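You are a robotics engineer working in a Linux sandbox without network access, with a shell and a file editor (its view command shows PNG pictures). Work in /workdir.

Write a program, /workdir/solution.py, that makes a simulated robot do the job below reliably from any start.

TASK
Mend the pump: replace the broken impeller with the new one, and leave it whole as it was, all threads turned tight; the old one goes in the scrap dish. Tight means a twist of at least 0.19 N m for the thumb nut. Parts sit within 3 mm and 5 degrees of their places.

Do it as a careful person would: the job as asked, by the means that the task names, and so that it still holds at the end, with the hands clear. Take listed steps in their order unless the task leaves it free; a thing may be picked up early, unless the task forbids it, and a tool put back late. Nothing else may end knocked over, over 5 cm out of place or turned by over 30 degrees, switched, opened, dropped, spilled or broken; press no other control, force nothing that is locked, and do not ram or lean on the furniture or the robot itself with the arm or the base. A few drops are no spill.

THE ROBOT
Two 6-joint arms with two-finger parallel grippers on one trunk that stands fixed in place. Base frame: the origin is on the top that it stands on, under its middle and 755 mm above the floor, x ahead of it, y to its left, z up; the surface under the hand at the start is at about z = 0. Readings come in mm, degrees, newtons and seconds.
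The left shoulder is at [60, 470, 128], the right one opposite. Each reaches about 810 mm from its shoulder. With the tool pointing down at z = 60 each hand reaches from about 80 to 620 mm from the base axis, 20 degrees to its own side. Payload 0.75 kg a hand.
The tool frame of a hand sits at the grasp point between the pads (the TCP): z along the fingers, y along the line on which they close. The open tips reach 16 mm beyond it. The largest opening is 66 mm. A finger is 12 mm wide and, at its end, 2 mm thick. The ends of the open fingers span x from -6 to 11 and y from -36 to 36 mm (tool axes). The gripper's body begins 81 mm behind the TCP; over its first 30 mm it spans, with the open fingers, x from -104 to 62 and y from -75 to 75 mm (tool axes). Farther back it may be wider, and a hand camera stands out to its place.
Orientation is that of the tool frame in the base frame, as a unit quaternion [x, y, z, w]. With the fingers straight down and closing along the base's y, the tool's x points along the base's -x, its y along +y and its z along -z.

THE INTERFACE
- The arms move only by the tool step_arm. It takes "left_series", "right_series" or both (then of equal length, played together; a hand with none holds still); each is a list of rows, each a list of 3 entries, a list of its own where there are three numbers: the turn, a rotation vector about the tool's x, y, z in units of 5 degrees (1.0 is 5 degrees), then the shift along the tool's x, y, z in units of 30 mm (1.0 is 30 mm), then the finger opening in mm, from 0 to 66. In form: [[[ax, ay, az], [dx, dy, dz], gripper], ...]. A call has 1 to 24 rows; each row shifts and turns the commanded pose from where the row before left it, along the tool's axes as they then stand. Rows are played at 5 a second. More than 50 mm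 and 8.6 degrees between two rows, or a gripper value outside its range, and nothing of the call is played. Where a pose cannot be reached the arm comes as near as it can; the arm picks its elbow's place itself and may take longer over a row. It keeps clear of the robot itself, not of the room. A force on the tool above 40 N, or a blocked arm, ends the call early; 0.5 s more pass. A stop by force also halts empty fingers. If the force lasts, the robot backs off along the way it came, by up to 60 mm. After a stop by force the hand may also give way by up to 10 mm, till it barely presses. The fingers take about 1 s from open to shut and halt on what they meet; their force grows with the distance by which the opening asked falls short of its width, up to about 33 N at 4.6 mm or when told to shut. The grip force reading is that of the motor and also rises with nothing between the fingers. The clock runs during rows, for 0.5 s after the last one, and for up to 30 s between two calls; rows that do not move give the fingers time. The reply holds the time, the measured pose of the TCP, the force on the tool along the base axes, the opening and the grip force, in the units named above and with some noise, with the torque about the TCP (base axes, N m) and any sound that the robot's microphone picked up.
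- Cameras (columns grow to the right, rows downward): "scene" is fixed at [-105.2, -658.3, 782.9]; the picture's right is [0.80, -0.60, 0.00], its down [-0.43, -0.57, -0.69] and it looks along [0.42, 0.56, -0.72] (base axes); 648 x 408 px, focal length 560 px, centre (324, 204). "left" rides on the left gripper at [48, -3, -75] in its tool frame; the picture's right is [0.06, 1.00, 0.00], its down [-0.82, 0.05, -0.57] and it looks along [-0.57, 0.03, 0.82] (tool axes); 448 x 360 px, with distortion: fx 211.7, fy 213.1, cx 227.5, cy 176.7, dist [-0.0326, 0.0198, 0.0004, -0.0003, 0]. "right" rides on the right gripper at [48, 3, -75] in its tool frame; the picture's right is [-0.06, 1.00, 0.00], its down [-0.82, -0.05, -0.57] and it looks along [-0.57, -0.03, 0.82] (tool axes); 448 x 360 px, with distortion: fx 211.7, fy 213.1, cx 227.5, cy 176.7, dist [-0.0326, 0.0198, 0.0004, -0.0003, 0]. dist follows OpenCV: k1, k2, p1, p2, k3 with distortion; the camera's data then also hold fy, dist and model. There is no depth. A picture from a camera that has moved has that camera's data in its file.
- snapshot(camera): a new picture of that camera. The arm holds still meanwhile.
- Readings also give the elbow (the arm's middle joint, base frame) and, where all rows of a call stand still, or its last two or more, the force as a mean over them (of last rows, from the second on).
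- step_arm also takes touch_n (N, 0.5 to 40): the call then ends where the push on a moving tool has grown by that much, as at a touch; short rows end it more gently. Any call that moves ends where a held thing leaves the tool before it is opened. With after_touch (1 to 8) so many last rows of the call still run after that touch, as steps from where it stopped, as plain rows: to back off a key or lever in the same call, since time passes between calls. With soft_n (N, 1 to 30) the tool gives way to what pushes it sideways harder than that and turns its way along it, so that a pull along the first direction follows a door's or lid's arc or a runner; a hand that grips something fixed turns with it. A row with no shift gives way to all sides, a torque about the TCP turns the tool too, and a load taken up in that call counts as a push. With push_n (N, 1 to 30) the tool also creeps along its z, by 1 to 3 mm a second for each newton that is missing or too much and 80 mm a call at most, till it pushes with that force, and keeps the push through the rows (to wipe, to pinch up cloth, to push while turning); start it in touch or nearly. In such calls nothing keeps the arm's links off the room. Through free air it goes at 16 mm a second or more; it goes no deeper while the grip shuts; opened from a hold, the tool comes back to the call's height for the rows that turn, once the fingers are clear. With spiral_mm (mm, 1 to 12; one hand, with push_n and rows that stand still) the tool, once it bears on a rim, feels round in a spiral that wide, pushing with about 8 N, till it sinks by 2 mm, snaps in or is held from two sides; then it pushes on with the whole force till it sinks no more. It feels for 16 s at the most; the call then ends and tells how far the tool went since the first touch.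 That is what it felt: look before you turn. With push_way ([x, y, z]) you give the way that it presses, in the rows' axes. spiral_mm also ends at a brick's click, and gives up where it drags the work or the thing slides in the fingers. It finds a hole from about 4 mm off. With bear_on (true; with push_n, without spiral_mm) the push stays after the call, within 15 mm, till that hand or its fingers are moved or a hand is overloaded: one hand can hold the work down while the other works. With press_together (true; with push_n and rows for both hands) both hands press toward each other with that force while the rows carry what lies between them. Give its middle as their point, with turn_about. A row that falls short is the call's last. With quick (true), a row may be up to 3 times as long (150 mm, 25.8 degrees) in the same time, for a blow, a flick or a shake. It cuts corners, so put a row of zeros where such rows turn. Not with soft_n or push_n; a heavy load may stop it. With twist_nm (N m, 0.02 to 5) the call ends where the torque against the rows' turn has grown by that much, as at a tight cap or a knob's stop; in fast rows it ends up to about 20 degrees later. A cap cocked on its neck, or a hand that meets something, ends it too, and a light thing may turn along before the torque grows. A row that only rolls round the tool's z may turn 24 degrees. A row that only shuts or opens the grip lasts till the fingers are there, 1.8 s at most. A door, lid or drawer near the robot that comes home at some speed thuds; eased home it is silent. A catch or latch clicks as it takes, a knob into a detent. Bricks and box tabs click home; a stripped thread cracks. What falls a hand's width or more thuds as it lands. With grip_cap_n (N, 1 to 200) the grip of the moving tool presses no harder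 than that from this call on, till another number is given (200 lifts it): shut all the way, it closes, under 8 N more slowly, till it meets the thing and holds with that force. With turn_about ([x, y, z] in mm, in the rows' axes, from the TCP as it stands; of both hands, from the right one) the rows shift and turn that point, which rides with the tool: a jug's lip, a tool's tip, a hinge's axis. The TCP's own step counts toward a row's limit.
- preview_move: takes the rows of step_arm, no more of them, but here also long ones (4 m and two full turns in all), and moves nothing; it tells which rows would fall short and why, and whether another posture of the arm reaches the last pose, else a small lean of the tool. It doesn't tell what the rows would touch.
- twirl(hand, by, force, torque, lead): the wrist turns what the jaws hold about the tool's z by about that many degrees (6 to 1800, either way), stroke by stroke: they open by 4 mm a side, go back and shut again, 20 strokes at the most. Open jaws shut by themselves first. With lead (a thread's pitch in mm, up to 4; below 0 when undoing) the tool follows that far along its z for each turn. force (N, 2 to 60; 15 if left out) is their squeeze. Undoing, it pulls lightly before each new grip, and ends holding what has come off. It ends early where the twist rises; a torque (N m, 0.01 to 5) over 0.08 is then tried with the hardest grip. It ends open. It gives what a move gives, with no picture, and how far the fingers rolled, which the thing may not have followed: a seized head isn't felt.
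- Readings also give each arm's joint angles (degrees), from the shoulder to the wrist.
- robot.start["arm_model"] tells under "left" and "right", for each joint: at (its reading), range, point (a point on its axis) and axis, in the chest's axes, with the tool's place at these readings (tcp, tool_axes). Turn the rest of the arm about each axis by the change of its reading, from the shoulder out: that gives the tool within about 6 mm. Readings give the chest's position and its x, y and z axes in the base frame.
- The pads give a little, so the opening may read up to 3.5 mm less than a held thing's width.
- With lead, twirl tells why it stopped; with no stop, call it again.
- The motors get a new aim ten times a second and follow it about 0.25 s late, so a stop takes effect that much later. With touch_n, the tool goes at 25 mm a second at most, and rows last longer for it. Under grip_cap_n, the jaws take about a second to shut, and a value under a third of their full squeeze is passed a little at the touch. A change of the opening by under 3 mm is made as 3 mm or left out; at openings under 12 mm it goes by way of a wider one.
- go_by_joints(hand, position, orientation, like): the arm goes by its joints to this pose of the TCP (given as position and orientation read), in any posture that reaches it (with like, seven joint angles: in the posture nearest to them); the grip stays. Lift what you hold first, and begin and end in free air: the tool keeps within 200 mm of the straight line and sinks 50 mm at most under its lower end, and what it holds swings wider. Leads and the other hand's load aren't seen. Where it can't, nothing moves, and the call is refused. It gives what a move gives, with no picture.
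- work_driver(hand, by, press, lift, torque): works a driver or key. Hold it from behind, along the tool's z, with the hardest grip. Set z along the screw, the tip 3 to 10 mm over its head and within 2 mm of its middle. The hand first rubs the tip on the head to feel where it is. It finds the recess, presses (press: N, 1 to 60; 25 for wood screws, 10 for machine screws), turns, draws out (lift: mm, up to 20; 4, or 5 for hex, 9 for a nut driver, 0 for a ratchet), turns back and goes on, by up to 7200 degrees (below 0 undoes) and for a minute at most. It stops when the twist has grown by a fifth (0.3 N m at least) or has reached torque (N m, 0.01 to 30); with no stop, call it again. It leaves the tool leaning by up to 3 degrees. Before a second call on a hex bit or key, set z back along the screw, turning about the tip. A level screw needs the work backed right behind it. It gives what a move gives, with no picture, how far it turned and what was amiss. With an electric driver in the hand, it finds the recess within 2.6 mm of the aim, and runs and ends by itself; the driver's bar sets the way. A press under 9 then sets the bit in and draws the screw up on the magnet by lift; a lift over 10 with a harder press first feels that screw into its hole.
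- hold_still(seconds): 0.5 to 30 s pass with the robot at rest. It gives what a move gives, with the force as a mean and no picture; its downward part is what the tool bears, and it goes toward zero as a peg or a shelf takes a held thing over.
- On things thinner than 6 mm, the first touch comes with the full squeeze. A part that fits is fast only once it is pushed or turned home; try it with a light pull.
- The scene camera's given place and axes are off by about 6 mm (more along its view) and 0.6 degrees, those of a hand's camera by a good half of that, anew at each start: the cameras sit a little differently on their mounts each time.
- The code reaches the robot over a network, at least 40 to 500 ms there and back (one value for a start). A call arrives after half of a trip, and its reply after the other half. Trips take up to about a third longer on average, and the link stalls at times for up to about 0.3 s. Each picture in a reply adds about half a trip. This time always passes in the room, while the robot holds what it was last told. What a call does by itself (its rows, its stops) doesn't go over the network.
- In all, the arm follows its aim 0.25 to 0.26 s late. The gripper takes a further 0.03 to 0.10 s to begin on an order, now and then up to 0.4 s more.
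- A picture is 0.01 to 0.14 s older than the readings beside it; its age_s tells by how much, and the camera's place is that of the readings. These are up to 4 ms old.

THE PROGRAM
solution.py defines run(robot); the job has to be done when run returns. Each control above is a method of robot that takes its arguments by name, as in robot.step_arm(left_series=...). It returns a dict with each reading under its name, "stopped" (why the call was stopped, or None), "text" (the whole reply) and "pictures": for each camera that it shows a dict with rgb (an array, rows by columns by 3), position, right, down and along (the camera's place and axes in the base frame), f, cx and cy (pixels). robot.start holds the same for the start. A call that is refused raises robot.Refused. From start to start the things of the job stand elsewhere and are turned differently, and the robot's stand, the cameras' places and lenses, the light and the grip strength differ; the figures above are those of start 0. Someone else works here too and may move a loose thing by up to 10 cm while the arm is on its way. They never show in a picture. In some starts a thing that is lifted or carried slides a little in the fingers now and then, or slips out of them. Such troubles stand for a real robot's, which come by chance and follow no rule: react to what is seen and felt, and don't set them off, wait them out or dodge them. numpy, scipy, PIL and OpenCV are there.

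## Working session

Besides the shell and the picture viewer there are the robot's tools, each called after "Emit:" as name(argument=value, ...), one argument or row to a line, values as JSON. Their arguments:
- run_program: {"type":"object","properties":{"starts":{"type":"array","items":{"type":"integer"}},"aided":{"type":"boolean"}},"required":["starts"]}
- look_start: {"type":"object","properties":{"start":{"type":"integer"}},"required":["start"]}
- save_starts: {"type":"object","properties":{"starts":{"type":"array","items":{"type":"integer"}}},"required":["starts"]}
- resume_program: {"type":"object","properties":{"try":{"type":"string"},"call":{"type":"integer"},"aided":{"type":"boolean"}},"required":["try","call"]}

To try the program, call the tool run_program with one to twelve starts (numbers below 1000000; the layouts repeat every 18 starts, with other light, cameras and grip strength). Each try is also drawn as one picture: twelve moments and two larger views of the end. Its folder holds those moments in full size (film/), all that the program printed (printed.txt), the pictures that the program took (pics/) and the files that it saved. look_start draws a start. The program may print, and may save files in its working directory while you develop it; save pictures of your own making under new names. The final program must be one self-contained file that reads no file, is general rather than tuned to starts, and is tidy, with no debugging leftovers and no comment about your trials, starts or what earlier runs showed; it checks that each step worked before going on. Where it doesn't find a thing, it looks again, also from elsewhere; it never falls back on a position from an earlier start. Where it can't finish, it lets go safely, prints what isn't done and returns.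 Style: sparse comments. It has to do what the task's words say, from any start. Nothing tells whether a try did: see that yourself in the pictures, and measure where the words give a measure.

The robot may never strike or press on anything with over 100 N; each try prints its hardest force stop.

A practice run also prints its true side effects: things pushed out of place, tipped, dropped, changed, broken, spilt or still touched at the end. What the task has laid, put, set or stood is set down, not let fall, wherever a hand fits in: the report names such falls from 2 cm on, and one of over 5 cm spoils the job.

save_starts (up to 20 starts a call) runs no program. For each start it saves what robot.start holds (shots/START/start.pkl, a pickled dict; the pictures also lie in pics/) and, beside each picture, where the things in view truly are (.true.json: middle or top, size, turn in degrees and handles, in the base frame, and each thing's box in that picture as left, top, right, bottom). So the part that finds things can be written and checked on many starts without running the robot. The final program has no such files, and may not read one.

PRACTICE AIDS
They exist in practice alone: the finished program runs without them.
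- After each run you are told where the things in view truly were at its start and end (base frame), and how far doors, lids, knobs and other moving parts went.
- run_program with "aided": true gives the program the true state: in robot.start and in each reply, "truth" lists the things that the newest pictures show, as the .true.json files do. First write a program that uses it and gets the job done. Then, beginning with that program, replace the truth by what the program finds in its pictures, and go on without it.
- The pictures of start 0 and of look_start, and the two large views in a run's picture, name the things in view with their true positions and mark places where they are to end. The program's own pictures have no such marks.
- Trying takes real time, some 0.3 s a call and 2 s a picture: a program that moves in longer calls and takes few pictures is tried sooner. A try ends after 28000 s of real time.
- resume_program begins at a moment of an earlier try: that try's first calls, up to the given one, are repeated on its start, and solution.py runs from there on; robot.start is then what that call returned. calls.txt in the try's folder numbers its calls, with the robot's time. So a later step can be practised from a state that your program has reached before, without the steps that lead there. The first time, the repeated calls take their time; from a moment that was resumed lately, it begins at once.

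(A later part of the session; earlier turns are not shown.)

```bash
cd /workdir/dev; cat src/f_job.py
```

```text
RESTING, SURVEY_Z, PUMP_VIEW_Z = (280.0, 260.0), 220.0, 165.0
STROKE, TIGHT, LEAN = 170.0, 0.3, 50.0
UPRIGHT, LOOSE = (4, 4, 1, 0.2, 0.2, 4), (15, 15, 15, 4, 4, 5)
OFFSETS = [np.zeros(3)] * 2 + [polar(1.0, a) for a in (0, 180, 90, 270)] + [polar(1.8, 45 + 135 * k) for k in range(8)]


def best(fits, least):
    return max((fit for fit in fits if fit.score > 0.5 and fit.count > least), key=lambda fit: fit.count, default=None)


def distance(A, B):
    return np.linalg.norm(A[:2, 3] - B[:2, 3])


class Job:
    def __init__(self, robot):
        self.right, self.left = Hand(robot, "right"), Hand(robot, "left")
        self.pump, self.dish = None, None
        self.fitted = [OLD, CAP, HOUSING, *NUTS]
        self.lying = {}

    def steps(self):
        return ([("find the pump", self.prepare_right), ("find the new impeller", self.prepare_left)]
                + [("take a thumb nut off", partial(self.remove_nut, nut)) for nut in NUTS]
                + [("take the housing off", self.remove_housing), ("take the shaft cap off", self.remove_cap),
                   ("put the broken impeller in the scrap dish", self.scrap_impeller),
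                   ("bring the new impeller within reach", self.relay_impeller),
                   ("fit the new impeller", self.fit_impeller), ("fit the shaft cap", self.fit_cap),
                   ("fit the housing", self.fit_housing)]
                + [("turn a thumb nut tight", partial(self.fit_nut, nut)) for nut in NUTS])

    # Getting about

    def obstacles(self):
        """Places, radii and heights of what stands on the table."""
        things = [(pose[:2, 3], part.radius, pose[2, 3] + part.height) for part, pose in self.lying.items()]
        if self.pump is not None:
            things.append((self.pump[:2, 3], 70, PUMP_TOP if HOUSING in self.fitted else STUD_TOP))
        return things

    def travel(self, hand, T):
        """Goes to pose T, as low as the things on the way allow."""
        below = max(18.0, hand.held[2, 3] if hand.load else 0.0)
        beside = max(45.0, hand.load.radius if hand.load else 0.0) + 25

        def over(line):
            z = np.full(len(line), 45 + below)
            for place, radius, top in self.obstacles():
                near = np.linalg.norm(line[:, :2] - place, axis=1) < radius + beside
                z[near] = np.maximum(z[near], top + below + 16)
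            z[[0, -1]] = np.maximum(z, line[:, 2])[[0, -1]]
            for i, j in combinations(range(len(z)), 2):
                z[i:j + 1] = np.maximum(z[i:j + 1], np.linspace(z[i], z[j], j - i + 1))
            return z

        if hand.adrift:
            hand.reset()
        if hand.move(T, over=over):
            raise Trouble(f"the {hand.side} arm was stopped on its way")

    def around(self, hand, radius, swing, z, turn=0.0):
        """A pose at this reach and bearing from the shoulder, the bearing counted toward the other arm."""
        swing *= 1 if hand is self.right else -1
        return hand_pose(hand.shoulder * [1, 1, 0] + polar(radius, swing) + UP * z, swing + turn)

    def rest(self, hand):
        hand.opening = 66
        self.travel(hand, self.around(hand, RESTING[0], 0, RESTING[1]))

    def toward(self, hand, point, heading):
        """The pose over a point, drawn in toward the shoulder as far as the arm's reach needs."""
        heading = hand.swing(point) + np.clip(wrap(heading - hand.swing(point)), -STROKE + 2, STROKE - 2)
        for back in range(0, 300, 10):
            T = hand_pose(point - polar(back, hand.swing(point)), heading)
            if hand.joints_for(T) is not None:
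                return T
        raise Trouble("a place is out of reach")

    # Finding things

    def survey(self, hand, places):
        views = []
        for place in places:
            self.travel(hand, self.around(hand, *place))
            views.append(hand.look())
        return views

    def wake(self, hand, places):
        """Takes the first pictures, from which the camera's seat on the hand is measured."""
        views = []
        for k, place in enumerate(places):
            hand.opening = (66, 30)[k % 2 and k < len(places) - 2]
            views += self.survey(hand, [place])
        quality = hand.fit_mount(views)
        note(hand, "mount", quality, gap(hand.mount, hand.stated_mount))  #D
        if quality < 0.5:
            raise Trouble("the fingers can't be made out")
        return [hand.locate(view) for view in views]

    def match_pump(self, hand, view, guess, radius, turn, spread):
        """Fits the pump near a guess; a radius of 0 leaves out the search."""
        poses = [pose for score, pose in search(view, pump_marks(self.fitted), guess, radius, turn) if score > 0.4] if radius else [guess]
        return best((Fit([view], pump_solids(self.fitted), pose, spread, hand.load_solids(), reaches=(10, 7, 5, 3, 2, 2))
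                     for pose in poses), 70)

    def match_part(self, hand, view, part, guess, radius, spread=UPRIGHT):
        backdrop = TRAY if part is NEW else TABLE
        fits = []
        for score, pose in search(view, part.marks, guess, radius, 180.0 if part is HOUSING else 0.0, 4):
            taken = any(other is not part and distance(pose, at) < 15 for other, at in self.lying.items())
            if score > 0.4 and hand.on_floor(pose) and not taken:
                if part.period == 90:
                    disc = Fit([view], part.solids[:3], pose, spread, backdrop=backdrop)
                    pose = align_vanes(view, disc.pose)
                fits.append(Fit([view], part.solids, pose, spread, backdrop=backdrop, reaches=(5, 3, 2, 2)))
        return best(fits, 1.5 * part.radius if part is HOUSING else 12)

    def calibrate(self, hand, views, pose, level, match, centre, stations):
        """Sights a thing from many sides, and starts anew if it is moved meanwhile."""
        hand.opening, hand.sightings = 66, []
        for offset, turn in stations * 3:
            swing = hand.swing(pose[:3, 3])
            self.travel(hand, self.toward(hand, pose[:3, 3] * [1, 1, 0] + rz(swing) @ offset, swing + turn))
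            view = hand.look()
            views = views + [view]
            fit = match(view, pose, 40) or match(view, pose, 160)
            if fit is None:
                note(hand, "not sighted")  #D
                continue
            note(hand, "sighted", round(fit.count), round(fit.score, 2), gap(fit.pose @ frame(centre), pose @ frame(centre)))  #D
            if distance(fit.pose, pose) > (30 if len(hand.sightings) < 3 else 12):
                hand.sightings = []
            hand.sight(view, fit, centre)
            pose = hand.calibrate(fit.pose, level)
            if len(hand.sightings) >= len(stations):
                note(hand, "calibrated", hand.errors, gap(hand.mount, hand.finger_mount), np.abs(hand.residual).max(), pose[:3, 3])  #D
                hand.map_floor(views)
                return pose
        raise Trouble("nothing could be sighted to measure the arm by")

    def seek(self, hand, views, match, name):
        """Looks for a thing in the views at hand, then from other places."""
        for places in ([], [(400, 25, 200), (400, 50, 200), (400, 70, 200)], [(250, 60, 200, 40), (480, 55, 200, 120), (330, 40, 200, -70)]):
            views = self.survey(hand, places) or views
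            fit = best(filter(None, (match(view, frame(view.on_level([224, 110], 0))) for view in views)), 0)
            if fit:
                return fit.pose
        raise Trouble(f"the {name} can't be found")

    def prepare_right(self):
        hand = self.right
        if self.left.position[1] < 250:
            self.rest(self.left)
        views = self.wake(hand, [(200, -15, SURVEY_Z), (330, -15, SURVEY_Z), (200, 35, SURVEY_Z), (330, 25, SURVEY_Z), (340, 55, SURVEY_Z)])
        pose = self.seek(hand, views[-2:], lambda view, guess: self.match_pump(hand, view, guess, 300, 180, LOOSE), "pump")
        self.pump = self.calibrate(
            hand, views, pose, 0.0, lambda view, guess, radius: self.match_pump(hand, view, guess, radius, 10 if radius < 100 else 180, LOOSE),
            (0, 0, 80), [((-20, 0, 220), 0), ((0, 0, 180), -70), ((-30, 0, 170), -150), ((0, -60, 170), -60), ((20, 0, 170), 0),
                         ((-40, 0, 165), 0), ((0, 60, 170), 60), ((0, 0, 180), 80), ((-50, 0, 170), 150), ((10, 0, 165), 165)])
        self.dish = self.find_dish(views)

    def prepare_left(self):
        hand = self.left
        self.rest(self.right)
        views = self.wake(hand, [(300, 0, SURVEY_Z), (300, 25, SURVEY_Z), (420, 72, SURVEY_Z), (370, 52, SURVEY_Z)])
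        match = lambda view, guess, radius: self.match_part(hand, view, NEW, guess, radius, LOOSE)
        pose = self.seek(hand, views[-2:], lambda view, guess: match(view, shifted(guess, UP * TRAY_Z), 300), NEW.name)

        def match_turned(view, guess, radius):
            fit = match(view, guess, radius)
            if fit:
                turn = bearing(guess[:2, 0]) - bearing(fit.pose[:2, 0])
                fit = Fit([view], NEW.solids, fit.pose @ frame(R=rz(turn - wrap(turn, 90))), LOOSE, backdrop=TRAY, reaches=(3, 2))
            return fit

        self.lying[NEW] = self.calibrate(
            hand, views, pose, TRAY_Z, match_turned, (0, 0, 10),
            [((0, 0, 150), 0), ((0, 0, 90), -90), ((0, 0, 70), -160), ((0, -50, 90), -30), ((20, 0, 65), 0),
             ((0, 60, 90), 20), ((0, 0, 70), 90), ((0, 0, 130), 160)])
        self.rest(hand)

    def find_dish(self, views):
        """The middle of the largest red patch."""
        plans = np.array([view.plan(RED, CELLS, 20) for view in views])
        red = ndimage.binary_opening(np.nansum(plans, 0) > 0.5 * np.isfinite(plans).sum(0), iterations=2)
        labels, count = ndimage.label(red)
        sizes = ndimage.sum(red, labels, np.arange(count + 1))
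        return frame(CELLS[labels == sizes.argmax()].mean(0)) if sizes.max() > 100 else None

    def free_place(self, part):
        """A bare place on the table, clear of the pump, the dish and the other parts."""
        hand = self.right
        reach = cells_from(frame(hand.shoulder))
        room = [hand.floor[TABLE] - max(50, part.radius + 25), cells_from(self.pump) - 175, reach - 215, 380 - reach]
        room += [cells_from(pose) - (62 if HOUSING not in (part, other) else 125) for other, pose in self.lying.items() if other is not part]
        room = np.min(room, 0)
        if room.max() < -20:
            raise Trouble(f"there is no room for the {part.name}")
        merit = 20 * np.minimum(room, 5) - (np.abs(cells_from(self.pump) - 400) if part is HOUSING else cells_from(self.pump))
        return CELLS[np.unravel_index(merit.argmax(), merit.shape)]

    def view_pump(self, heading, aside=0.0):
        """Looks at the pump from above, and at the load with it."""
        hand = self.right
        z = PUMP_VIEW_Z + (30 if hand.load is HOUSING else 0)
        for attempt in range(6):
            point = self.pump[:3, 3] * [1, 1, 0] + rz(heading) @ (-15, aside, z + 15 * (attempt // 2))
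            self.travel(hand, self.toward(hand, point, heading + 40 * (attempt // 2)))
            view = hand.look()
            level = frame(self.pump[:3, 3] * [1, 1, 0], rz(bearing(self.pump[:2, 0])))
            fit = self.match_pump(hand, view, level, 0, 0, UPRIGHT)
            if fit is None or fit.score < 0.65:
                fit = best(filter(None, [fit, self.match_pump(hand, view, level, 150, 40, UPRIGHT)]), 0)
            if fit:
                note(hand, "pump", round(fit.count), round(fit.score, 2), gap(fit.pose @ frame(UP * 90), self.pump @ frame(UP * 90)))  #D
                moved, self.pump = distance(fit.pose, self.pump), fit.pose
                if moved < 25:
                    if hand.load:
                        hand.check_load(view, placed(pump_solids(self.fitted), self.pump))
                    return view
        raise Trouble("the pump can't be found")

    def seat(self, part):
        return frame(apply(self.pump, part.seat[:3, 3]), rz(bearing(self.pump[:2, 0])))

    def height_over_seat(self, view, part):
        """How high a part on its pin is above its seat, or None if it isn't there."""
        others = placed(pump_solids([other for other in self.fitted if other is not part]), self.pump)
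        solids = [solid for solid in part.solids if solid.round or part is HOUSING]
        fit = best((Fit([view], solids, shifted(self.seat(part), UP * z), (0.05, 0.05, 5, 0.1, 0.1, 0.1), others, reaches=(4, 3, 2, 2))
                    for z in (0, 6)), 8)
        note(self.right, "over seat", part.name, fit and (round(fit.count), round(fit.score, 2), gap(fit.pose, self.seat(part))))  #D
        return fit and fit.pose[2, 3] - self.seat(part)[2, 3]

    # Picking and placing

    def grip_heading(self, hand, part, pose):
        swing = hand.swing(pose[:3, 3])
        if part is HOUSING:
            return bearing(pose[:2, 0]) + 180 * (abs(wrap(bearing(self.pump[:2, 0]) - hand.swing(self.pump[:3, 3]))) > 150)
        if part.period:
            return swing + wrap(bearing(pose[:2, 0]) + 45 * (part is OLD) - swing, 90)
        return swing

    def grasp(self, hand, part, pose, heading):
        """Comes down over a part and shuts on it."""
        T = hand.grip_pose(part, pose, heading)
        above = shifted(T, UP * (part.height + 24 - part.grip[1]))
        hand.opening = part.opening
        self.travel(hand, shifted(above, UP * 8))
        hand.move(above, pace=5)
        hand.settle(above, 1.5, 4.0)
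        hand.move(T, pace=5)
        if hand.position[2] < T[2, 3] + 4:
            hand.settle(T, 0.7 if part in NUTS else 1.0)
            if hand.take(part, pose):
                return
        hand.move(shifted(above, UP * 20), pace=8)
        raise Trouble(f"the {part.name} couldn't be gripped")

    def locate(self, hand, part):
        """Finds a loose part, near where it was last known to be or farther off."""
        pose, hand.opening = self.lying[part], 66
        heading = self.grip_heading(hand, part, pose)
        for attempt in range(8):
            close = attempt == 0 or fit is not None
            point = pose[:3, 3] + UP * (part.height + (55 if close else 150))
            self.travel(hand, self.toward(hand, point + polar(10 if close else -20, heading), heading))
            view = hand.look()
            spread = (4, 4, 3 if part is NEW else 1, 0.2, 0.2, 4)
            fit = self.match_part(hand, view, part, pose, 25, spread) or self.match_part(hand, view, part, pose, 200, spread)
            if fit:
                note(hand, "found", part.name, round(fit.count), round(fit.score, 2), gap(fit.pose, pose))  #D
                moved, pose = distance(fit.pose, pose), fit.pose
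                self.lying[part], heading = pose, self.grip_heading(hand, part, pose)
                if close and moved < 20:
                    return pose
            elif not close:
                heading += 120
        raise Trouble(f"the {part.name} can't be found")

    def fetch(self, hand, part):
        if hand.load is not part:
            pose = self.locate(hand, part)
            self.grasp(hand, part, pose, self.grip_heading(hand, part, pose))
            del self.lying[part]
            hand.rise(15, pace=5)

    def pose_for(self, hand, position, heading):
        """The tool's pose that has the load upright at this position."""
        turn = bearing((DOWN @ hand.held[:3, :3])[:2, 0])
        return frame(position, rz(heading + turn)) @ inv(hand.held)

    def set_down(self, hand, position, heading):
        part = hand.load
        self.travel(hand, self.pose_for(hand, position + UP * 45, heading))
        hand.check_load(hand.look(), [])
        height = hand.sink(self.pose_for(hand, position, heading))
        if height > 8:
            hand.rise(45)
            raise Trouble(f"something is in the way of the {part.name}")
        hand.relax()
        self.lying[part] = frame(apply(hand.pose, hand.held[:3, 3]), rz(bearing((hand.pose @ hand.held)[:2, 0])))
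        hand.release(part.opening)
        hand.rise(45)

    def park(self, part):
        self.fetch(self.right, part)
        place = self.free_place(part)
        note(self.right, "park", part.name, place)  #D
        self.set_down(self.right, place, self.right.swing(place) - 20)

    def lift_off(self, part, by, pace):
        """Draws the gripped part straight up, and sees that the pump has stayed down."""
        self.right.move(shifted(self.right.pose, UP * by), pace)
        self.fitted.remove(part)

    # Taking apart

    def regrip(self, nut, start, height, squeeze):
        """Lets the nut go, turns the wrist back and grips it again."""
        hand = self.right
        hand.release(34)
        hand.roll(start)
        pose = shifted(self.seat(nut), UP * height)
        hand.settle(hand.grip_pose(nut, pose, hand.heading), 1.0, 2.0, 3)
        if squeeze:
            return hand.take(nut, pose)
        hand.grip(nut.width - 3)
        return True

    def remove_nut(self, nut):
        hand = self.right
        if nut in self.fitted:
            hand.opening = 66
            heading = hand.swing(self.seat(nut)[:3, 3]) - STROKE + 3
            self.view_pump(heading)
            self.grasp(hand, nut, self.seat(nut), heading)
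            hand.roll(-STROKE)
            for stroke in range(1, 7):
                self.regrip(nut, STROKE, 0.95 * stroke, stroke == 6)
                hand.roll(-STROKE)
            hand.held = shifted(hand.held, -UP * 0.3)
            self.lift_off(nut, 15, 3)
        self.park(nut)

    def remove_housing(self):
        hand = self.right
        if HOUSING in self.fitted:
            hand.opening = 66
            self.view_pump(self.grip_heading(hand, HOUSING, self.pump))
            self.grasp(hand, HOUSING, self.seat(HOUSING), self.grip_heading(hand, HOUSING, self.pump))
            self.lift_off(HOUSING, 60, 4)
        self.park(HOUSING)

    def leaning(self, pump, side, back):
        """The left tool's pose with its tips on the flange, or that far back from there."""
        R = rot(polar(LEAN, side + 90)) @ rz(side) @ DOWN
        return frame(apply(pump, UP * FLANGE_Z) + polar(39, side) + UP * 5 - R[:, 2] * (16 + back), R)

    def holding_side(self, pump):
        hand = self.left
        for turn in (-25, 25, -32, 32, -40, 40, -15, 15, -50, 50):
            side = hand.swing(pump[:3, 3]) + 180 + turn
            clear = min(abs(wrap(bearing(pump[:2, 0]) + angle - side)) for angle in STUD_ANGLES) > 30
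            if clear and all(hand.joints_for(self.leaning(pump, side, back)) is not None for back in (-10, 150)):
                return side
        raise Trouble("the pump is out of the left hand's reach")

    def hold_pump(self):
        """Presses the flange down with the left fingertips; returns the side they come from."""
        hand, pump = self.left, self.pump
        hand.opening = 66
        for back, radius in ((170, 120), (110, 40)):
            side = self.holding_side(pump)
            self.travel(hand, shifted(self.leaning(pump, side, back), UP * 30))
            fit = self.match_pump(hand, hand.look(), pump, radius, 10, (10, 10, 10, 2, 2, 5))
            if fit is None:
                raise Trouble("the left hand doesn't see the pump")
            note(hand, "pump", round(fit.count), round(fit.score, 2), gap(fit.pose, pump), side)  #D
            pump = fit.pose
        hand.grip(0)
        hand.move(shifted(self.leaning(pump, side, 70), UP * 15), pace=15)
        T = self.leaning(pump, side, 0)
        hand.move(shifted(T, UP * 12), pace=8)
        hand.settle(shifted(T, UP * 12), 2.0, 4.0)
        if abs(hand.sink(T)) > 10:
            raise Trouble("the left hand missed the flange")
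        hand.move(shifted(hand.pose, -UP * 12), pace=3)
        note(hand, "pressed", gap(hand.pose, T))  #D
        return side

    def free_pump(self):
        hand = self.left
        hand.relax()
        hand.rise(15, pace=5)
        hand.move(shifted(hand.pose, UP * 40 - 110 * hand.pose[:3, 2]), pace=15)
        self.rest(hand)

    def remove_cap(self):
        hand = self.right
        if CAP in self.fitted:
            heading = self.hold_pump() + 180
            hand.opening = 66
            self.view_pump(heading)
            self.grasp(hand, CAP, self.seat(CAP), heading)
            self.lift_off(CAP, 35, 2)
            note(hand, "pulled", things(hand))  #D
            hand.rise(30)
            self.free_pump()
        self.park(CAP)

    def view_dish(self):
        hand = self.right
        for attempt in range(6):
            if self.dish is None:
                self.dish = self.find_dish(self.survey(hand, [(230, 10, SURVEY_Z), (230, 55, SURVEY_Z), (350, 20, SURVEY_Z)]))
                continue
            heading = hand.swing(self.dish[:3, 3])
            self.travel(hand, self.toward(hand, self.dish[:3, 3] + UP * 215 + polar(-15, heading), heading))
            before, self.dish = self.dish, self.find_dish([hand.look()])
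            note(hand, "dish", self.dish is not None and gap(self.dish, before)[:2])  #D
            if self.dish is not None and distance(self.dish, before) < 20:
                return self.dish[:3, 3]
        raise Trouble("the scrap dish can't be found")

    def scrap_impeller(self):
        hand = self.right
        hand.opening = 66
        place = self.view_dish()
        if OLD in self.fitted:
            view = self.view_pump(hand.swing(self.pump[:3, 3]))
            pose = align_vanes(view, self.seat(OLD))
            note(hand, "vanes", gap(pose, self.seat(OLD))[5])  #D
            self.grasp(hand, OLD, pose, self.grip_heading(hand, OLD, pose))
            self.lift_off(OLD, 35, 4)
        self.fetch(hand, OLD)
        self.set_down(hand, place + UP * 4, hand.swing(place))

    # Putting together

    def relay_impeller(self):
        """The left hand moves the new impeller to the tray's corner that the right one reaches."""
        hand = self.left
        room = np.min([hand.floor[TRAY] - 45, CELLS[..., 0] - 180, cells_from(self.pump) - 150], 0)
        merit = 20 * np.minimum(room, 0) - cells_from(frame(self.right.shoulder))
        place = CELLS[np.unravel_index(merit.argmax(), merit.shape)] + UP * TRAY_Z
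        note(hand, "relay", place, merit.max())  #D
        self.fetch(hand, NEW)
        self.set_down(hand, place, self.right.swing(place) + 180)
        self.rest(hand)

    def engage(self, part, mouth, heading, depth):
        """Feels the load onto its pin, which it meets with its foot at the mouth's height."""
        hand = self.right
        for offset in OFFSETS:
            foot = shifted(self.seat(part), UP * (mouth - part.seat[2, 3]))  #D
            T = self.pose_for(hand, self.seat(part)[:3, 3] + UP * (mouth - part.seat[2, 3]) + offset, heading)
            if hand.position[2] > T[2, 3] + 15:
                self.travel(hand, shifted(T, UP * 15))
            above = hand.actual(hand.nodded(hand.joints_for(T), -4.0))
            hand.move(above, pace=3)
            hand.settle(above, 0.45)
            hand.dip(T[2, 3] - max(depth, 0) - 3.5)
            note(hand, "dipped", offset[:2], gap(hand.pose @ hand.held, foot)[:5])  #D
            if hand.position[2] >= T[2, 3] - depth:
                hand.play([hand.q] * 3, push_n=8, spiral_mm=3)
                note(hand, "spiral", gap(hand.pose @ hand.held, foot)[:5], words(hand))  #D
            if hand.position[2] < T[2, 3] - depth:
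                return
            hand.rise(10, pace=3)
            hand.reset()
        raise Trouble(f"the {part.name} doesn't go on")

    def slide_home(self, part):
        hand = self.right
        height = hand.sink(self.pose_for(hand, self.seat(part)[:3, 3], hand.heading))
        hand.relax()
        return height

    def let_go_on_pump(self, part, opening):
        hand = self.right
        hand.release(opening)
        self.fitted.append(part)
        hand.rise(40)
        hand.opening = 66
        height = self.height_over_seat(self.view_pump(hand.heading), part)
        note(hand, "truth", things(hand))  #D
        return height

    def fit_impeller(self):
        hand = self.right
        self.fetch(hand, NEW)
        swing = hand.swing(self.pump[:3, 3])
        heading = swing + wrap(bearing(self.pump[:2, 0]) - swing, 180)
        self.view_pump(heading)
        self.engage(NEW, SHAFT_TOP, heading, 3.0)
        self.slide_home(NEW)
        self.let_go_on_pump(NEW, 48)

    def fit_cap(self):
        hand = self.right
        self.fetch(hand, CAP)
        swing = hand.swing(self.pump[:3, 3])
        heading = swing + wrap(bearing(self.pump[:2, 0]) - swing, 180)
        self.view_pump(heading)
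        self.engage(CAP, SHAFT_TOP, heading, -3.0)
        for force in (10, 20, 28):
            hand.play([hand.q + hand.lead] * 6, push_n=force)
            note(hand, "pushed", force, gap(hand.pose @ hand.held, self.seat(CAP))[:5], words(hand))  #D
        hand.relax()
        self.let_go_on_pump(CAP, CAP.opening)

    def fit_housing(self):
        hand = self.right
        self.fetch(hand, HOUSING)
        self.view_pump(self.grip_heading(hand, HOUSING, self.pump), aside=75)
        heading = bearing(self.pump[:2, 0]) - bearing((DOWN @ hand.held[:3, :3])[:2, 0])
        self.engage(HOUSING, STUD_TOP - 2, heading, 3.5)
        self.slide_home(HOUSING)
        self.let_go_on_pump(HOUSING, HOUSING.opening)

    def fit_nut(self, nut):
        hand = self.right
        self.fetch(hand, nut)
        heading = hand.swing(self.seat(nut)[:3, 3]) + STROKE - 3
        self.view_pump(heading)
        self.engage(nut, STUD_TOP, heading, -3.0)
        for stroke in range(10):
            if stroke:
                self.regrip(nut, -STROKE, max(6 - 0.95 * stroke, 0), stroke > 4)
            stopped = hand.roll(STROKE, twist_nm=0.1)
            note(hand, "stroke", stroke, hand.q[5], words(hand), things(hand, ["nut"]) if stroke in (0, 1) else "")  #D
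            if stopped:
                break
        if hand.q[5] > 110:
            self.regrip(nut, 0, 0, True)
        for _ in range(15):
            hand.roll(hand.q[5] + hand.lead[5] + 2.5)
            note(hand, "twist", hand.q[5], hand.lead[5], words(hand))  #D
            if hand.torque[2] > TIGHT:
                break
        hand.relax()
        self.let_go_on_pump(nut, 34)
```

```bash
cd /workdir/dev; cat src/c_vision.py src/d_parts.py
```

```text
TABLE, BLACK, WHITE, BRASS, STEEL, YELLOW, HOLE, BLUE, RED, PLATE, TRAY, TAN = range(12)
COLOURS = np.array([[150, 85, 50], [50, 47, 45], [195, 190, 178], [175, 125, 35], [150, 148, 142],
                    [190, 150, 30], [60, 50, 40], [35, 60, 140], [170, 45, 30], [200, 200, 200],
                    [120, 155, 180], [130, 95, 55]], float)
FINGER = np.array([[8.4, 0.2, 17.5], [-1.4, -0.2, 16.0], [-18.4, 4.7, -30.0], [17.3, 23.0, -30.0]])


class Solid:
    """An upright cylinder (size is a radius) or box (size is a pair of half widths) of a part."""

    def __init__(self, size, low, high, colour, edges="", at=np.eye(4)):
        self.size, self.low, self.high = size, low, high
        self.colour, self.edges, self.at = colour, edges, at
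        self.round = np.isscalar(size)

    def moved(self, T):
        return Solid(self.size, self.low, self.high, self.colour, self.edges, T @ self.at)

    def depth(self, rays):
        """Where rays from the origin enter it."""
        eye = -self.at[:3, :3].T @ self.at[:3, 3]
        d = rays @ self.at[:3, :3]
        d = np.where(np.abs(d) < 1e-9, 1e-9, d)
        ends = [(np.array([[self.low], [self.high]]) - eye[2]) / d[:, 2]]
        if self.round:
            a, b = d[:, 0] ** 2 + d[:, 1] ** 2, d[:, :2] @ eye[:2]
            root = np.sqrt(np.maximum(b * b - a * (eye[:2] @ eye[:2] - self.size ** 2), 0))
            ends.append(np.array([-b - root, -b + root]) / a)
        else:
            ends += [(np.array([[-h], [h]]) - eye[k]) / d[:, k] for k, h in enumerate(self.size)]
        enter, leave = np.min(ends, 1).max(0), np.max(ends, 1).min(0)
        return np.where((enter < leave) & (enter > 0), enter, np.inf)

    def outline(self, step):
        """Points and tangents on its top (t), bottom (b) and side (s) edges, seen from the origin."""
        eye = -self.at[:3, :3].T @ self.at[:3, 3]
        step *= np.linalg.norm(eye - UP * self.high)
        levels = [z for z, key in ((self.low, "b"), (self.high, "t")) if key in self.edges]
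        points, tangents, lines = [np.zeros((0, 3))], [np.zeros((0, 3))], []
        if self.round:
            a = np.linspace(0, 2 * np.pi, int(np.clip(6.3 * self.size / step, 12, 160)), endpoint=False)
            for z in levels:
                points.append(np.c_[np.cos(a), np.sin(a), 0 * a] * self.size + UP * z)
                tangents.append(np.c_[-np.sin(a), np.cos(a), 0 * a])
            half = np.degrees(np.arccos(min(1.0, self.size / np.hypot(*eye[:2]))))
            corners = [polar(self.size, bearing(eye) + s * half) for s in (-1, 1) if half > 10]
        else:
            corners = np.array([[-1, -1, 0], [1, -1, 0], [1, 1, 0], [-1, 1, 0]]) * [*self.size, 0]
            lines = [(corners[k - 1] + UP * z, corners[k] + UP * z) for k in range(4) for z in levels]
        if "s" in self.edges:
            lines += [(c + UP * self.low, c + UP * self.high) for c in corners]
        for a, b in lines:
            seen = np.linalg.norm(np.cross(b - a, unit((a + b) / 2 - eye)))
            n = int(np.clip(seen / step, 1, 80))
            points.append(a + (np.arange(n)[:, None] + 0.5) / n * (b - a))
            tangents.append(np.tile(unit(b - a), (n, 1)))
        return apply(self.at, np.vstack(points)), np.vstack(tangents) @ self.at[:3, :3].T


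def placed(solids, T):
    return [solid.moved(T) for solid in solids]


def cast(solids, rays, backdrop=TABLE):
    depths = np.array([solid.depth(rays) for solid in solids] + [np.full(len(rays), 1e6)])
    return depths.min(0), np.array([s.colour for s in solids] + [backdrop])[depths.argmin(0)]


def tone(rgb):
    """Brightness and two colour contrasts, on a log scale."""
    r, g, b = np.moveaxis(np.log(rgb + 20.0), -1, 0)
    return np.stack([(r + g + b) / 6, r - b, 2 * g - r - b], -1)


def ramp(x, none, full):
    return np.clip((x - none) / (full - none), 0, 1)


def likeness(rgb):
    """How much each pixel looks like each colour, from 0 to 1."""
    rgb = cv2.GaussianBlur(rgb, (0, 0), 0.7)
    _, warm, green = np.moveaxis(tone(rgb), -1, 0)
    hue, chroma, light = np.degrees(np.arctan2(green, warm)), np.hypot(warm, green), rgb.max(2)
    return {TABLE: ramp(hue, -28, -22) * ramp(hue, 8, 3) * ramp(chroma, 0.2, 0.3),
            BLACK: ramp(light, 180, 110) * ramp(chroma, 0.45, 0.3),
            WHITE: ramp(light, 80, 120) * ramp(chroma, 0.6, 0.4) * ramp(warm, -0.08, 0.02),
            BRASS: ramp(hue, 10, 18) * ramp(hue, 80, 65) * ramp(chroma, 0.35, 0.6),
            TAN: ramp(hue, 4, 10) * ramp(hue, 35, 25) * ramp(chroma, 0.3, 0.45),
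            RED: ramp(hue, -20, -27) * ramp(green, -0.2, -0.35) * (warm > 0),
            BLUE: ramp(warm, -0.25, -0.55),
            TRAY: ramp(warm, 0.02, -0.06) * ramp(light, 45, 65)}


class View:
    """A picture with its camera."""

    def __init__(self, picture):
        self.rgb = np.asarray(picture["rgb"], np.float32)
        axes = np.column_stack([picture["right"], picture["down"], picture["along"]])
        self.stated = frame(picture["position"], rot(rotvec(axes)))
        self.pose = self.stated
        self.focal = np.array([picture["f"], picture.get("fy", picture["f"])])
        self.centre = np.array([picture["cx"], picture["cy"]]) - 0.5
        self.lens = picture.get("dist", np.zeros(5))
        self.size = np.array(self.rgb.shape[1::-1])
        self.hidden = np.zeros(self.rgb.shape[:2], bool)

    @cached_property
    def likeness(self):
        return likeness(self.rgb)

    def plan(self, colour, cells, z=0.0):
        """The likeness to a colour at a map's cells on a level; NaN where they aren't seen."""
        points = apply(inv(self.pose), cells + UP * z)
        pixels = self.pixels(points)
        seen = self.shows(pixels) & (points[..., 2] > 0.55 * np.linalg.norm(points, axis=-1))
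        return np.where(seen, self.sample(pixels, self.likeness[colour])[..., 0], np.nan)

    def distort(self, xy):
        k1, k2, p1, p2, k3 = self.lens
        x, y = xy[..., 0], xy[..., 1]
        r = np.minimum(x * x + y * y, 3.0)
        gain = 1 + r * (k1 + r * (k2 + r * k3))
        return np.stack([x * gain + 2 * p1 * x * y + p2 * (r + 2 * x * x),
                         y * gain + 2 * p2 * x * y + p1 * (r + 2 * y * y)], -1)

    def pixels(self, points):
        """Projects points given in the camera's frame."""
        return self.distort(points[..., :2] / np.maximum(points[..., 2:], 1.0)) * self.focal + self.centre

    def project(self, points):
        return self.pixels(apply(inv(self.pose), points))

    def rays(self, pixels):
        seen = (np.asarray(pixels, float) - self.centre) / self.focal
        xy = seen
        for _ in range(5):
            xy = xy + seen - self.distort(xy)
        return np.concatenate([xy, np.ones_like(xy[..., :1])], -1)

    def on_level(self, pixels, z):
        d = self.rays(pixels) @ self.pose[:3, :3].T
        return self.pose[:3, 3] + d * (z - self.pose[2, 3]) / np.minimum(d[..., 2:], -0.02)

    def sample(self, pixels, image=None):
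        image = np.atleast_3d(self.rgb if image is None else image)
        where = [pixels[..., 1], pixels[..., 0]]
        return np.stack([ndimage.map_coordinates(image[..., k], where, order=1, mode="nearest")
                         for k in range(image.shape[2])], -1)

    def inside(self, pixels, border=4):
        return np.all((pixels > border) & (pixels < self.size - 1 - border), -1)

    def shows(self, pixels):
        x, y = np.moveaxis(np.clip(pixels, 0, self.size - 1).astype(int), -1, 0)
        return self.inside(pixels) & ~self.hidden[y, x]

    def hide_fingers(self, mount, width, margin=3):
        front, inner, heel, outer = FINGER
        heel, shoulder = inner + 1.6 * (heel - inner), front + 0.75 * (outer - front)
        corners = np.array([front, inner, heel, heel + [0, 90, 0], shoulder + [0, 90, 0], shoulder, front])
        rim = np.vstack([np.linspace(a, b, 8) for a, b in zip(corners, corners[1:])]) + [0, width / 2, 0]
        mask = np.zeros(self.rgb.shape[:2], np.uint8)
        for side in (-1, 1):
            cv2.fillPoly(mask, [self.pixels(apply(inv(mount), rim * [1, side, 1])).round().astype(np.int32)], 1)
        self.hidden = ndimage.binary_dilation(mask, iterations=margin)

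    def find_edges(self, pixels, normals, before, after, reach):
        """Looks along the normals for the step between two colours: places and weights."""
        offsets = np.arange(-reach - 3, reach + 3.01, 0.5)
        line = pixels[:, None] + offsets[:, None] * normals[:, None]
        along = normals[:, None, ::-1] * [-0.9, 0.9]
        colour = (self.sample(line - along) + self.sample(line) + self.sample(line + along)) / 3
        level = np.einsum("nkc,nc->nk", tone(colour), unit(tone(COLOURS[after]) - tone(COLOURS[before])))
        rise = level[:, 8:-4] - level[:, 4:-8]
        rows = np.arange(len(pixels))
        index = (rise * np.exp(-0.6 * (offsets[6:-6] / reach) ** 2)).argmax(1)
        strength, index = rise[rows, index], index + 6
        for _ in range(2):
            window = colour[rows[:, None], np.clip(index[:, None] + np.arange(-4, 5), 0, len(offsets) - 1)]
            step = window[:, -1] - window[:, 0]
            slope = np.maximum(np.einsum("nkc,nc->nk", np.diff(window, axis=1), unit(step)), 0) ** 2
            offset = offsets[index] + slope @ (np.arange(8) / 2 - 1.75) / (slope.sum(1) + 1e-9)
            index = np.clip(np.round(2 * (offset - offsets[0])).astype(int), 0, len(offsets) - 1)
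        weight = np.clip((strength - 0.03) / 0.1, 0, 1) * np.clip(np.linalg.norm(step, axis=1) / 30, 0, 1)
        return pixels + offset[:, None] * normals, weight

    def normals(self, points, tangents):
        return unit(self.pixels(points + 0.1 * tangents) - self.pixels(points))[:, ::-1] * [1, -1]

    def contour(self, solids, around, backdrop, clear=2.5):
        """Visible edge points of solids in the camera's frame, with the colours on either side."""
        points, tangents = map(np.vstack, zip(*[s.outline(2.2 / self.focal[0]) for s in solids if s.edges]))
        keep = (points[:, 2] > 20) & self.shows(self.pixels(points))
        points, tangents = points[keep], tangents[keep]
        scene = solids + around
        keep = cast(scene, points / points[:, 2:])[0] > points[:, 2] - 0.5
        points, normals = points[keep], self.normals(points[keep], tangents[keep])
        probes = self.pixels(points) + np.array([-clear, -0.3, 0.3, clear])[:, None, None] * normals
        far, before, after, beyond = cast(scene, self.rays(probes).reshape(-1, 3), backdrop)[1].reshape(4, -1)
        keep = (far == before) & (after == beyond) & (COLOURS[before] != COLOURS[after]).any(1)
        return points[keep], normals[keep], before[keep], after[keep]


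class Fit:
    """Moves a part's pose, within a spread, till its outline lies on the edges in the views."""

    def __init__(self, views, solids, guess, spread, around=(), backdrop=TABLE, reaches=(8, 5, 3, 2, 2), clear=2.5):
        self.pose, self.score, self.count, self.marks = guess, 0.0, 0, []
        self.information = np.zeros((6, 6))
        prior = np.diag(1 / np.array(spread, float) ** 2)
        for reach in reaches:
            self.marks = []
            for view in views:
                T = inv(view.pose) @ self.pose
                points, normals, before, after = view.contour(
                    placed(solids, T), placed(around, inv(view.pose)), backdrop, clear)
                if len(points):
                    found, weight = view.find_edges(view.pixels(points), normals, before, after, reach)
                    self.marks.append((view, apply(inv(T), points), normals, found, weight))
            if not self.marks:
                return
            weight = np.concatenate([mark[4] for mark in self.marks])
            for _ in range(4):
                misses = self.misses(self.pose)
                J = np.column_stack([(self.misses(self.pose @ nudge(0.02 * e)) - misses) / 0.02 for e in np.eye(6)])
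                w = weight / (1 + (4 * misses / reach) ** 2) / (0.4 * reach) ** 2
                self.information = J.T @ (w[:, None] * J)
                away = gap(inv(guess) @ self.pose, np.eye(4))
                self.pose = self.pose @ nudge(-np.linalg.solve(self.information + prior, J.T @ (w * misses) + prior @ away))
        self.good = weight * (np.abs(self.misses(self.pose)) < 1.0)
        self.count, self.score = self.good.sum(), self.good.mean()

    def misses(self, pose):
        return np.concatenate([((view.project(apply(pose, points)) - found) * normals).sum(1)
                               for view, points, normals, found, _ in self.marks])


def grid(centre, radius, step):
    span = np.arange(-radius, radius + step / 2, step)
    return np.stack(np.meshgrid(centre[0] + span, centre[1] + span, [0.0], indexing="ij"), -1)[:, :, 0]


def search(view, marks, guess, radius, turn=0.0, count=3):
    """The places within radius and turn of a guess where the marks' colours match best."""
    step, margin = 2.0 if radius < 100 else 3.0, 48
    cells = grid(guess[:3, 3], radius + margin * step, step)
    plans = {key: ndimage.gaussian_filter(np.nan_to_num(view.plan(key[0], cells, guess[2, 3] + key[1]), nan=0.3), 0.8)
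             for key in {(colour, point[2]) for colour, point, _ in marks}}
    yaws = bearing(guess[:2, 0]) + np.arange(-turn, turn + 1, 5.0)
    cells = cells[margin:-margin, margin:-margin]
    scores = np.zeros((len(yaws), len(cells), len(cells)), np.float32)
    for score, R in zip(scores, map(rz, yaws)):
        for colour, point, weight in marks:
            i, j = margin + np.round(R @ point / step).astype(int)[:2]
            score += weight * plans[colour, point[2]][i:i + len(cells), j:j + len(cells)]
    scores /= sum(weight for *_, weight in marks if weight > 0)
    found = []
    for _ in range(count):
        k, i, j = np.unravel_index(scores.argmax(), scores.shape)
        found.append((float(scores[k, i, j]), frame(cells[i, j] + UP * guess[2, 3], rz(yaws[k]))))
        near = np.linalg.norm(cells - cells[i, j], axis=-1) < 15
        scores[(np.abs(wrap(yaws - yaws[k])) < 30)[:, None, None] & near] = -1
    return found


def finger_outline(view, mount):
    """Points on the fingers' outline in the tool's frame, and their outward normals in the picture."""
    front, inner, heel, outer = FINGER + [0, view.width / 2, 0]
    points, tangents = [], []
    for side in (-1, 1):
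        for a, b, first, last, n in ((front, inner, 0.2, 0.8, 8), (inner, heel, 0.05, 0.95, 24), (outer, front, 0.4, 0.92, 16)):
            points.append((a + np.linspace(first, last, n)[:, None] * (b - a)) * [1, side, 1])
            tangents.append(np.tile(unit(a - b) * [side, 1, side], (n, 1)))
    points = np.vstack(points)
    return points, view.normals(apply(inv(mount), points), np.vstack(tangents) @ mount[:3, :3])
STUD_ANGLES = (0, 115, -115)
STUDS = [polar(52, angle) for angle in STUD_ANGLES]
FLANGE_Z, SHAFT_TOP, STUD_TOP, PUMP_TOP, TRAY_Z = 56.0, 84.0, 103.0, 124.0, 6.0


def spots(colour, radius, z, weight, count=6, centre=np.zeros(3)):
    """Marks on a circle where a colour is (or, with a weight under 0, is not) to be seen."""
    return [(colour, centre + polar(radius, 360 * (k + 0.5) / count) + UP * z, weight / count) for k in range(count)]


@dataclass(eq=False)
class Part:
    """A part's shape (mm, from the middle of its foot), its seat in the pump and how it is gripped."""
    name: str
    solids: list
    marks: list
    seat: np.ndarray
    radius: float
    height: float
    grip: tuple
    width: float
    opening: float
    period: float = 0.0


def impeller(colour):
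    vanes = [Solid((21, 1.2), 2.7, 16.5, colour, "ts", frame(R=rz(angle))) for angle in (0, 90)]
    return [Solid(21, 0, 2.7, colour, "t"), Solid(7, 2.7, 20, colour), Solid(3.4, 19.99, 20.01, HOLE, "t")] + vanes


def housing():
    outlet = frame((0, 0, 20.5), rot((0, -90, 0)))
    solids = [Solid(32, 0, 40, WHITE, "tbs"), Solid(15, 40, 68, WHITE, "t"), Solid(16.2, 40, 63, WHITE),
              Solid(11, 67.99, 68.01, HOLE, "t"), Solid(10.5, 20, 53, WHITE, "s", outlet), Solid(11.7, 53, 64, WHITE, "", outlet)]
    for angle, stud in zip(STUD_ANGLES, STUDS):
        solids += [Solid(9, 2, 40, WHITE, "ts", frame(stud)), Solid((10, 2), 4, 36, WHITE, "", frame(0.7 * stud, rz(angle)))]
    return solids


MOTOR = [Solid((68, 75), 0, 6, PLATE, "t"), Solid(63, 50, FLANGE_Z, BLACK, "tbs"), Solid(45, 6, 50, BLACK),
         Solid((21, 36), 6, 44, YELLOW, at=frame((-41, 0, 0))), Solid(27.5, FLANGE_Z, 58.6, RED, "tb")]
MOTOR += [Solid(3, FLANGE_Z, STUD_TOP - 7, BLACK, at=frame(stud)) for stud in STUDS]
MOTOR += [Solid(3, STUD_TOP - 7, STUD_TOP, STEEL, "s", frame(stud)) for stud in STUDS]

HOUSING = Part("housing", housing(),
               spots(WHITE, 24, 40, 2, 10) + spots(WHITE, 13, 68, 1) + spots(WHITE, 44, 40, -1.5, 6)
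               + spots(WHITE, 4, 30, 0.5, 3, polar(52, 180)) + sum((spots(WHITE, 6, 40, 0.7, 4, stud) for stud in STUDS), []),
               frame(UP * FLANGE_Z), radius=64, height=68, grip=(2.5, 66), width=29, opening=50, period=360)
NUTS = [Part("thumb nut", [Solid(12.6, 7, 16, BRASS, "t"), Solid(8, 0, 7, BRASS), Solid(3.35, 15.99, 16.01, HOLE, "t")],
             spots(BRASS, 8, 16, 1, 8) + spots(BRASS, 21, 16, -0.6, 8),
             frame(stud + UP * 96), radius=13, height=16, grip=(0, 22), width=22, opening=36) for stud in STUDS]
CAP = Part("shaft cap", [Solid(8, 0, 12.7, BLUE, "tbs"), Solid(6.7, 12.7, 14, BLUE, "t")], spots(BLUE, 4, 14, 1) + spots(BLUE, 15, 14, -0.6, 8),
           frame(UP * 76), radius=8, height=14, grip=(2.5, 19), width=15, opening=30)
OLD = Part("broken impeller", impeller(TAN), spots(TAN, 14, 5, 1, 12) + spots(TAN, 29, 5, -0.8, 12),
           frame(UP * FLANGE_Z), radius=21, height=20, grip=(2.5, 23.5), width=15, opening=36, period=90)
NEW = Part("new impeller", impeller(WHITE), spots(WHITE, 14, 5, 1, 12) + spots(WHITE, 30, 5, -0.8, 12),
           frame(UP * FLANGE_Z), radius=21, height=20, grip=(2.5, 23), width=40, opening=56, period=90)


def pump_solids(fitted):
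    return MOTOR + [solid.moved(part.seat) for part in fitted for solid in part.solids if solid.round or part is HOUSING]


def pump_marks(fitted):
    marks = spots(BLACK, 45, FLANGE_Z, 1.5, 6)
    marks += [(WHITE, np.array([x, y, 6.0]), 0.2) for x in (-61, 61) for y in (-68, 68)]
    if HOUSING not in fitted:
        return marks + spots(RED, 26, 59, 4, 16) + spots(RED, 15, 59, -2) + spots(RED, 38, 59, -2)
    for part in (HOUSING, *NUTS):
        if part in fitted:
            marks += [(colour, apply(part.seat, point), weight) for colour, point, weight in part.marks
                      if part is not HOUSING or np.hypot(*point[:2]) < 45 or point[2] < 40]
    return marks


def align_vanes(view, pose):
    """Turns an impeller's pose to where its vanes show as ridges."""
    angles = np.arange(0.0, 360.0, 1.5)
    turns = np.array([rz(angle) for angle in angles])
    strips = np.array([[[r, side, 16.5] for r in np.arange(9.0, 19.0)] for side in (-2.2, 0.0, 2.2)])
    pixels = view.project(apply(pose, np.einsum("aij,skj->aski", turns, strips)))
    before, on, after = np.moveaxis(tone(view.sample(pixels))[..., 0], 1, 0)
    ridge = np.clip(on - np.maximum(before, after), 0, 0.05) * view.shows(pixels[:, 1])
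    score = ndimage.gaussian_filter1d(ridge.sum(1).reshape(4, -1).sum(0), 2, mode="wrap")
    return pose @ frame(R=rz(wrap(angles[score.argmax()], 90)))
```

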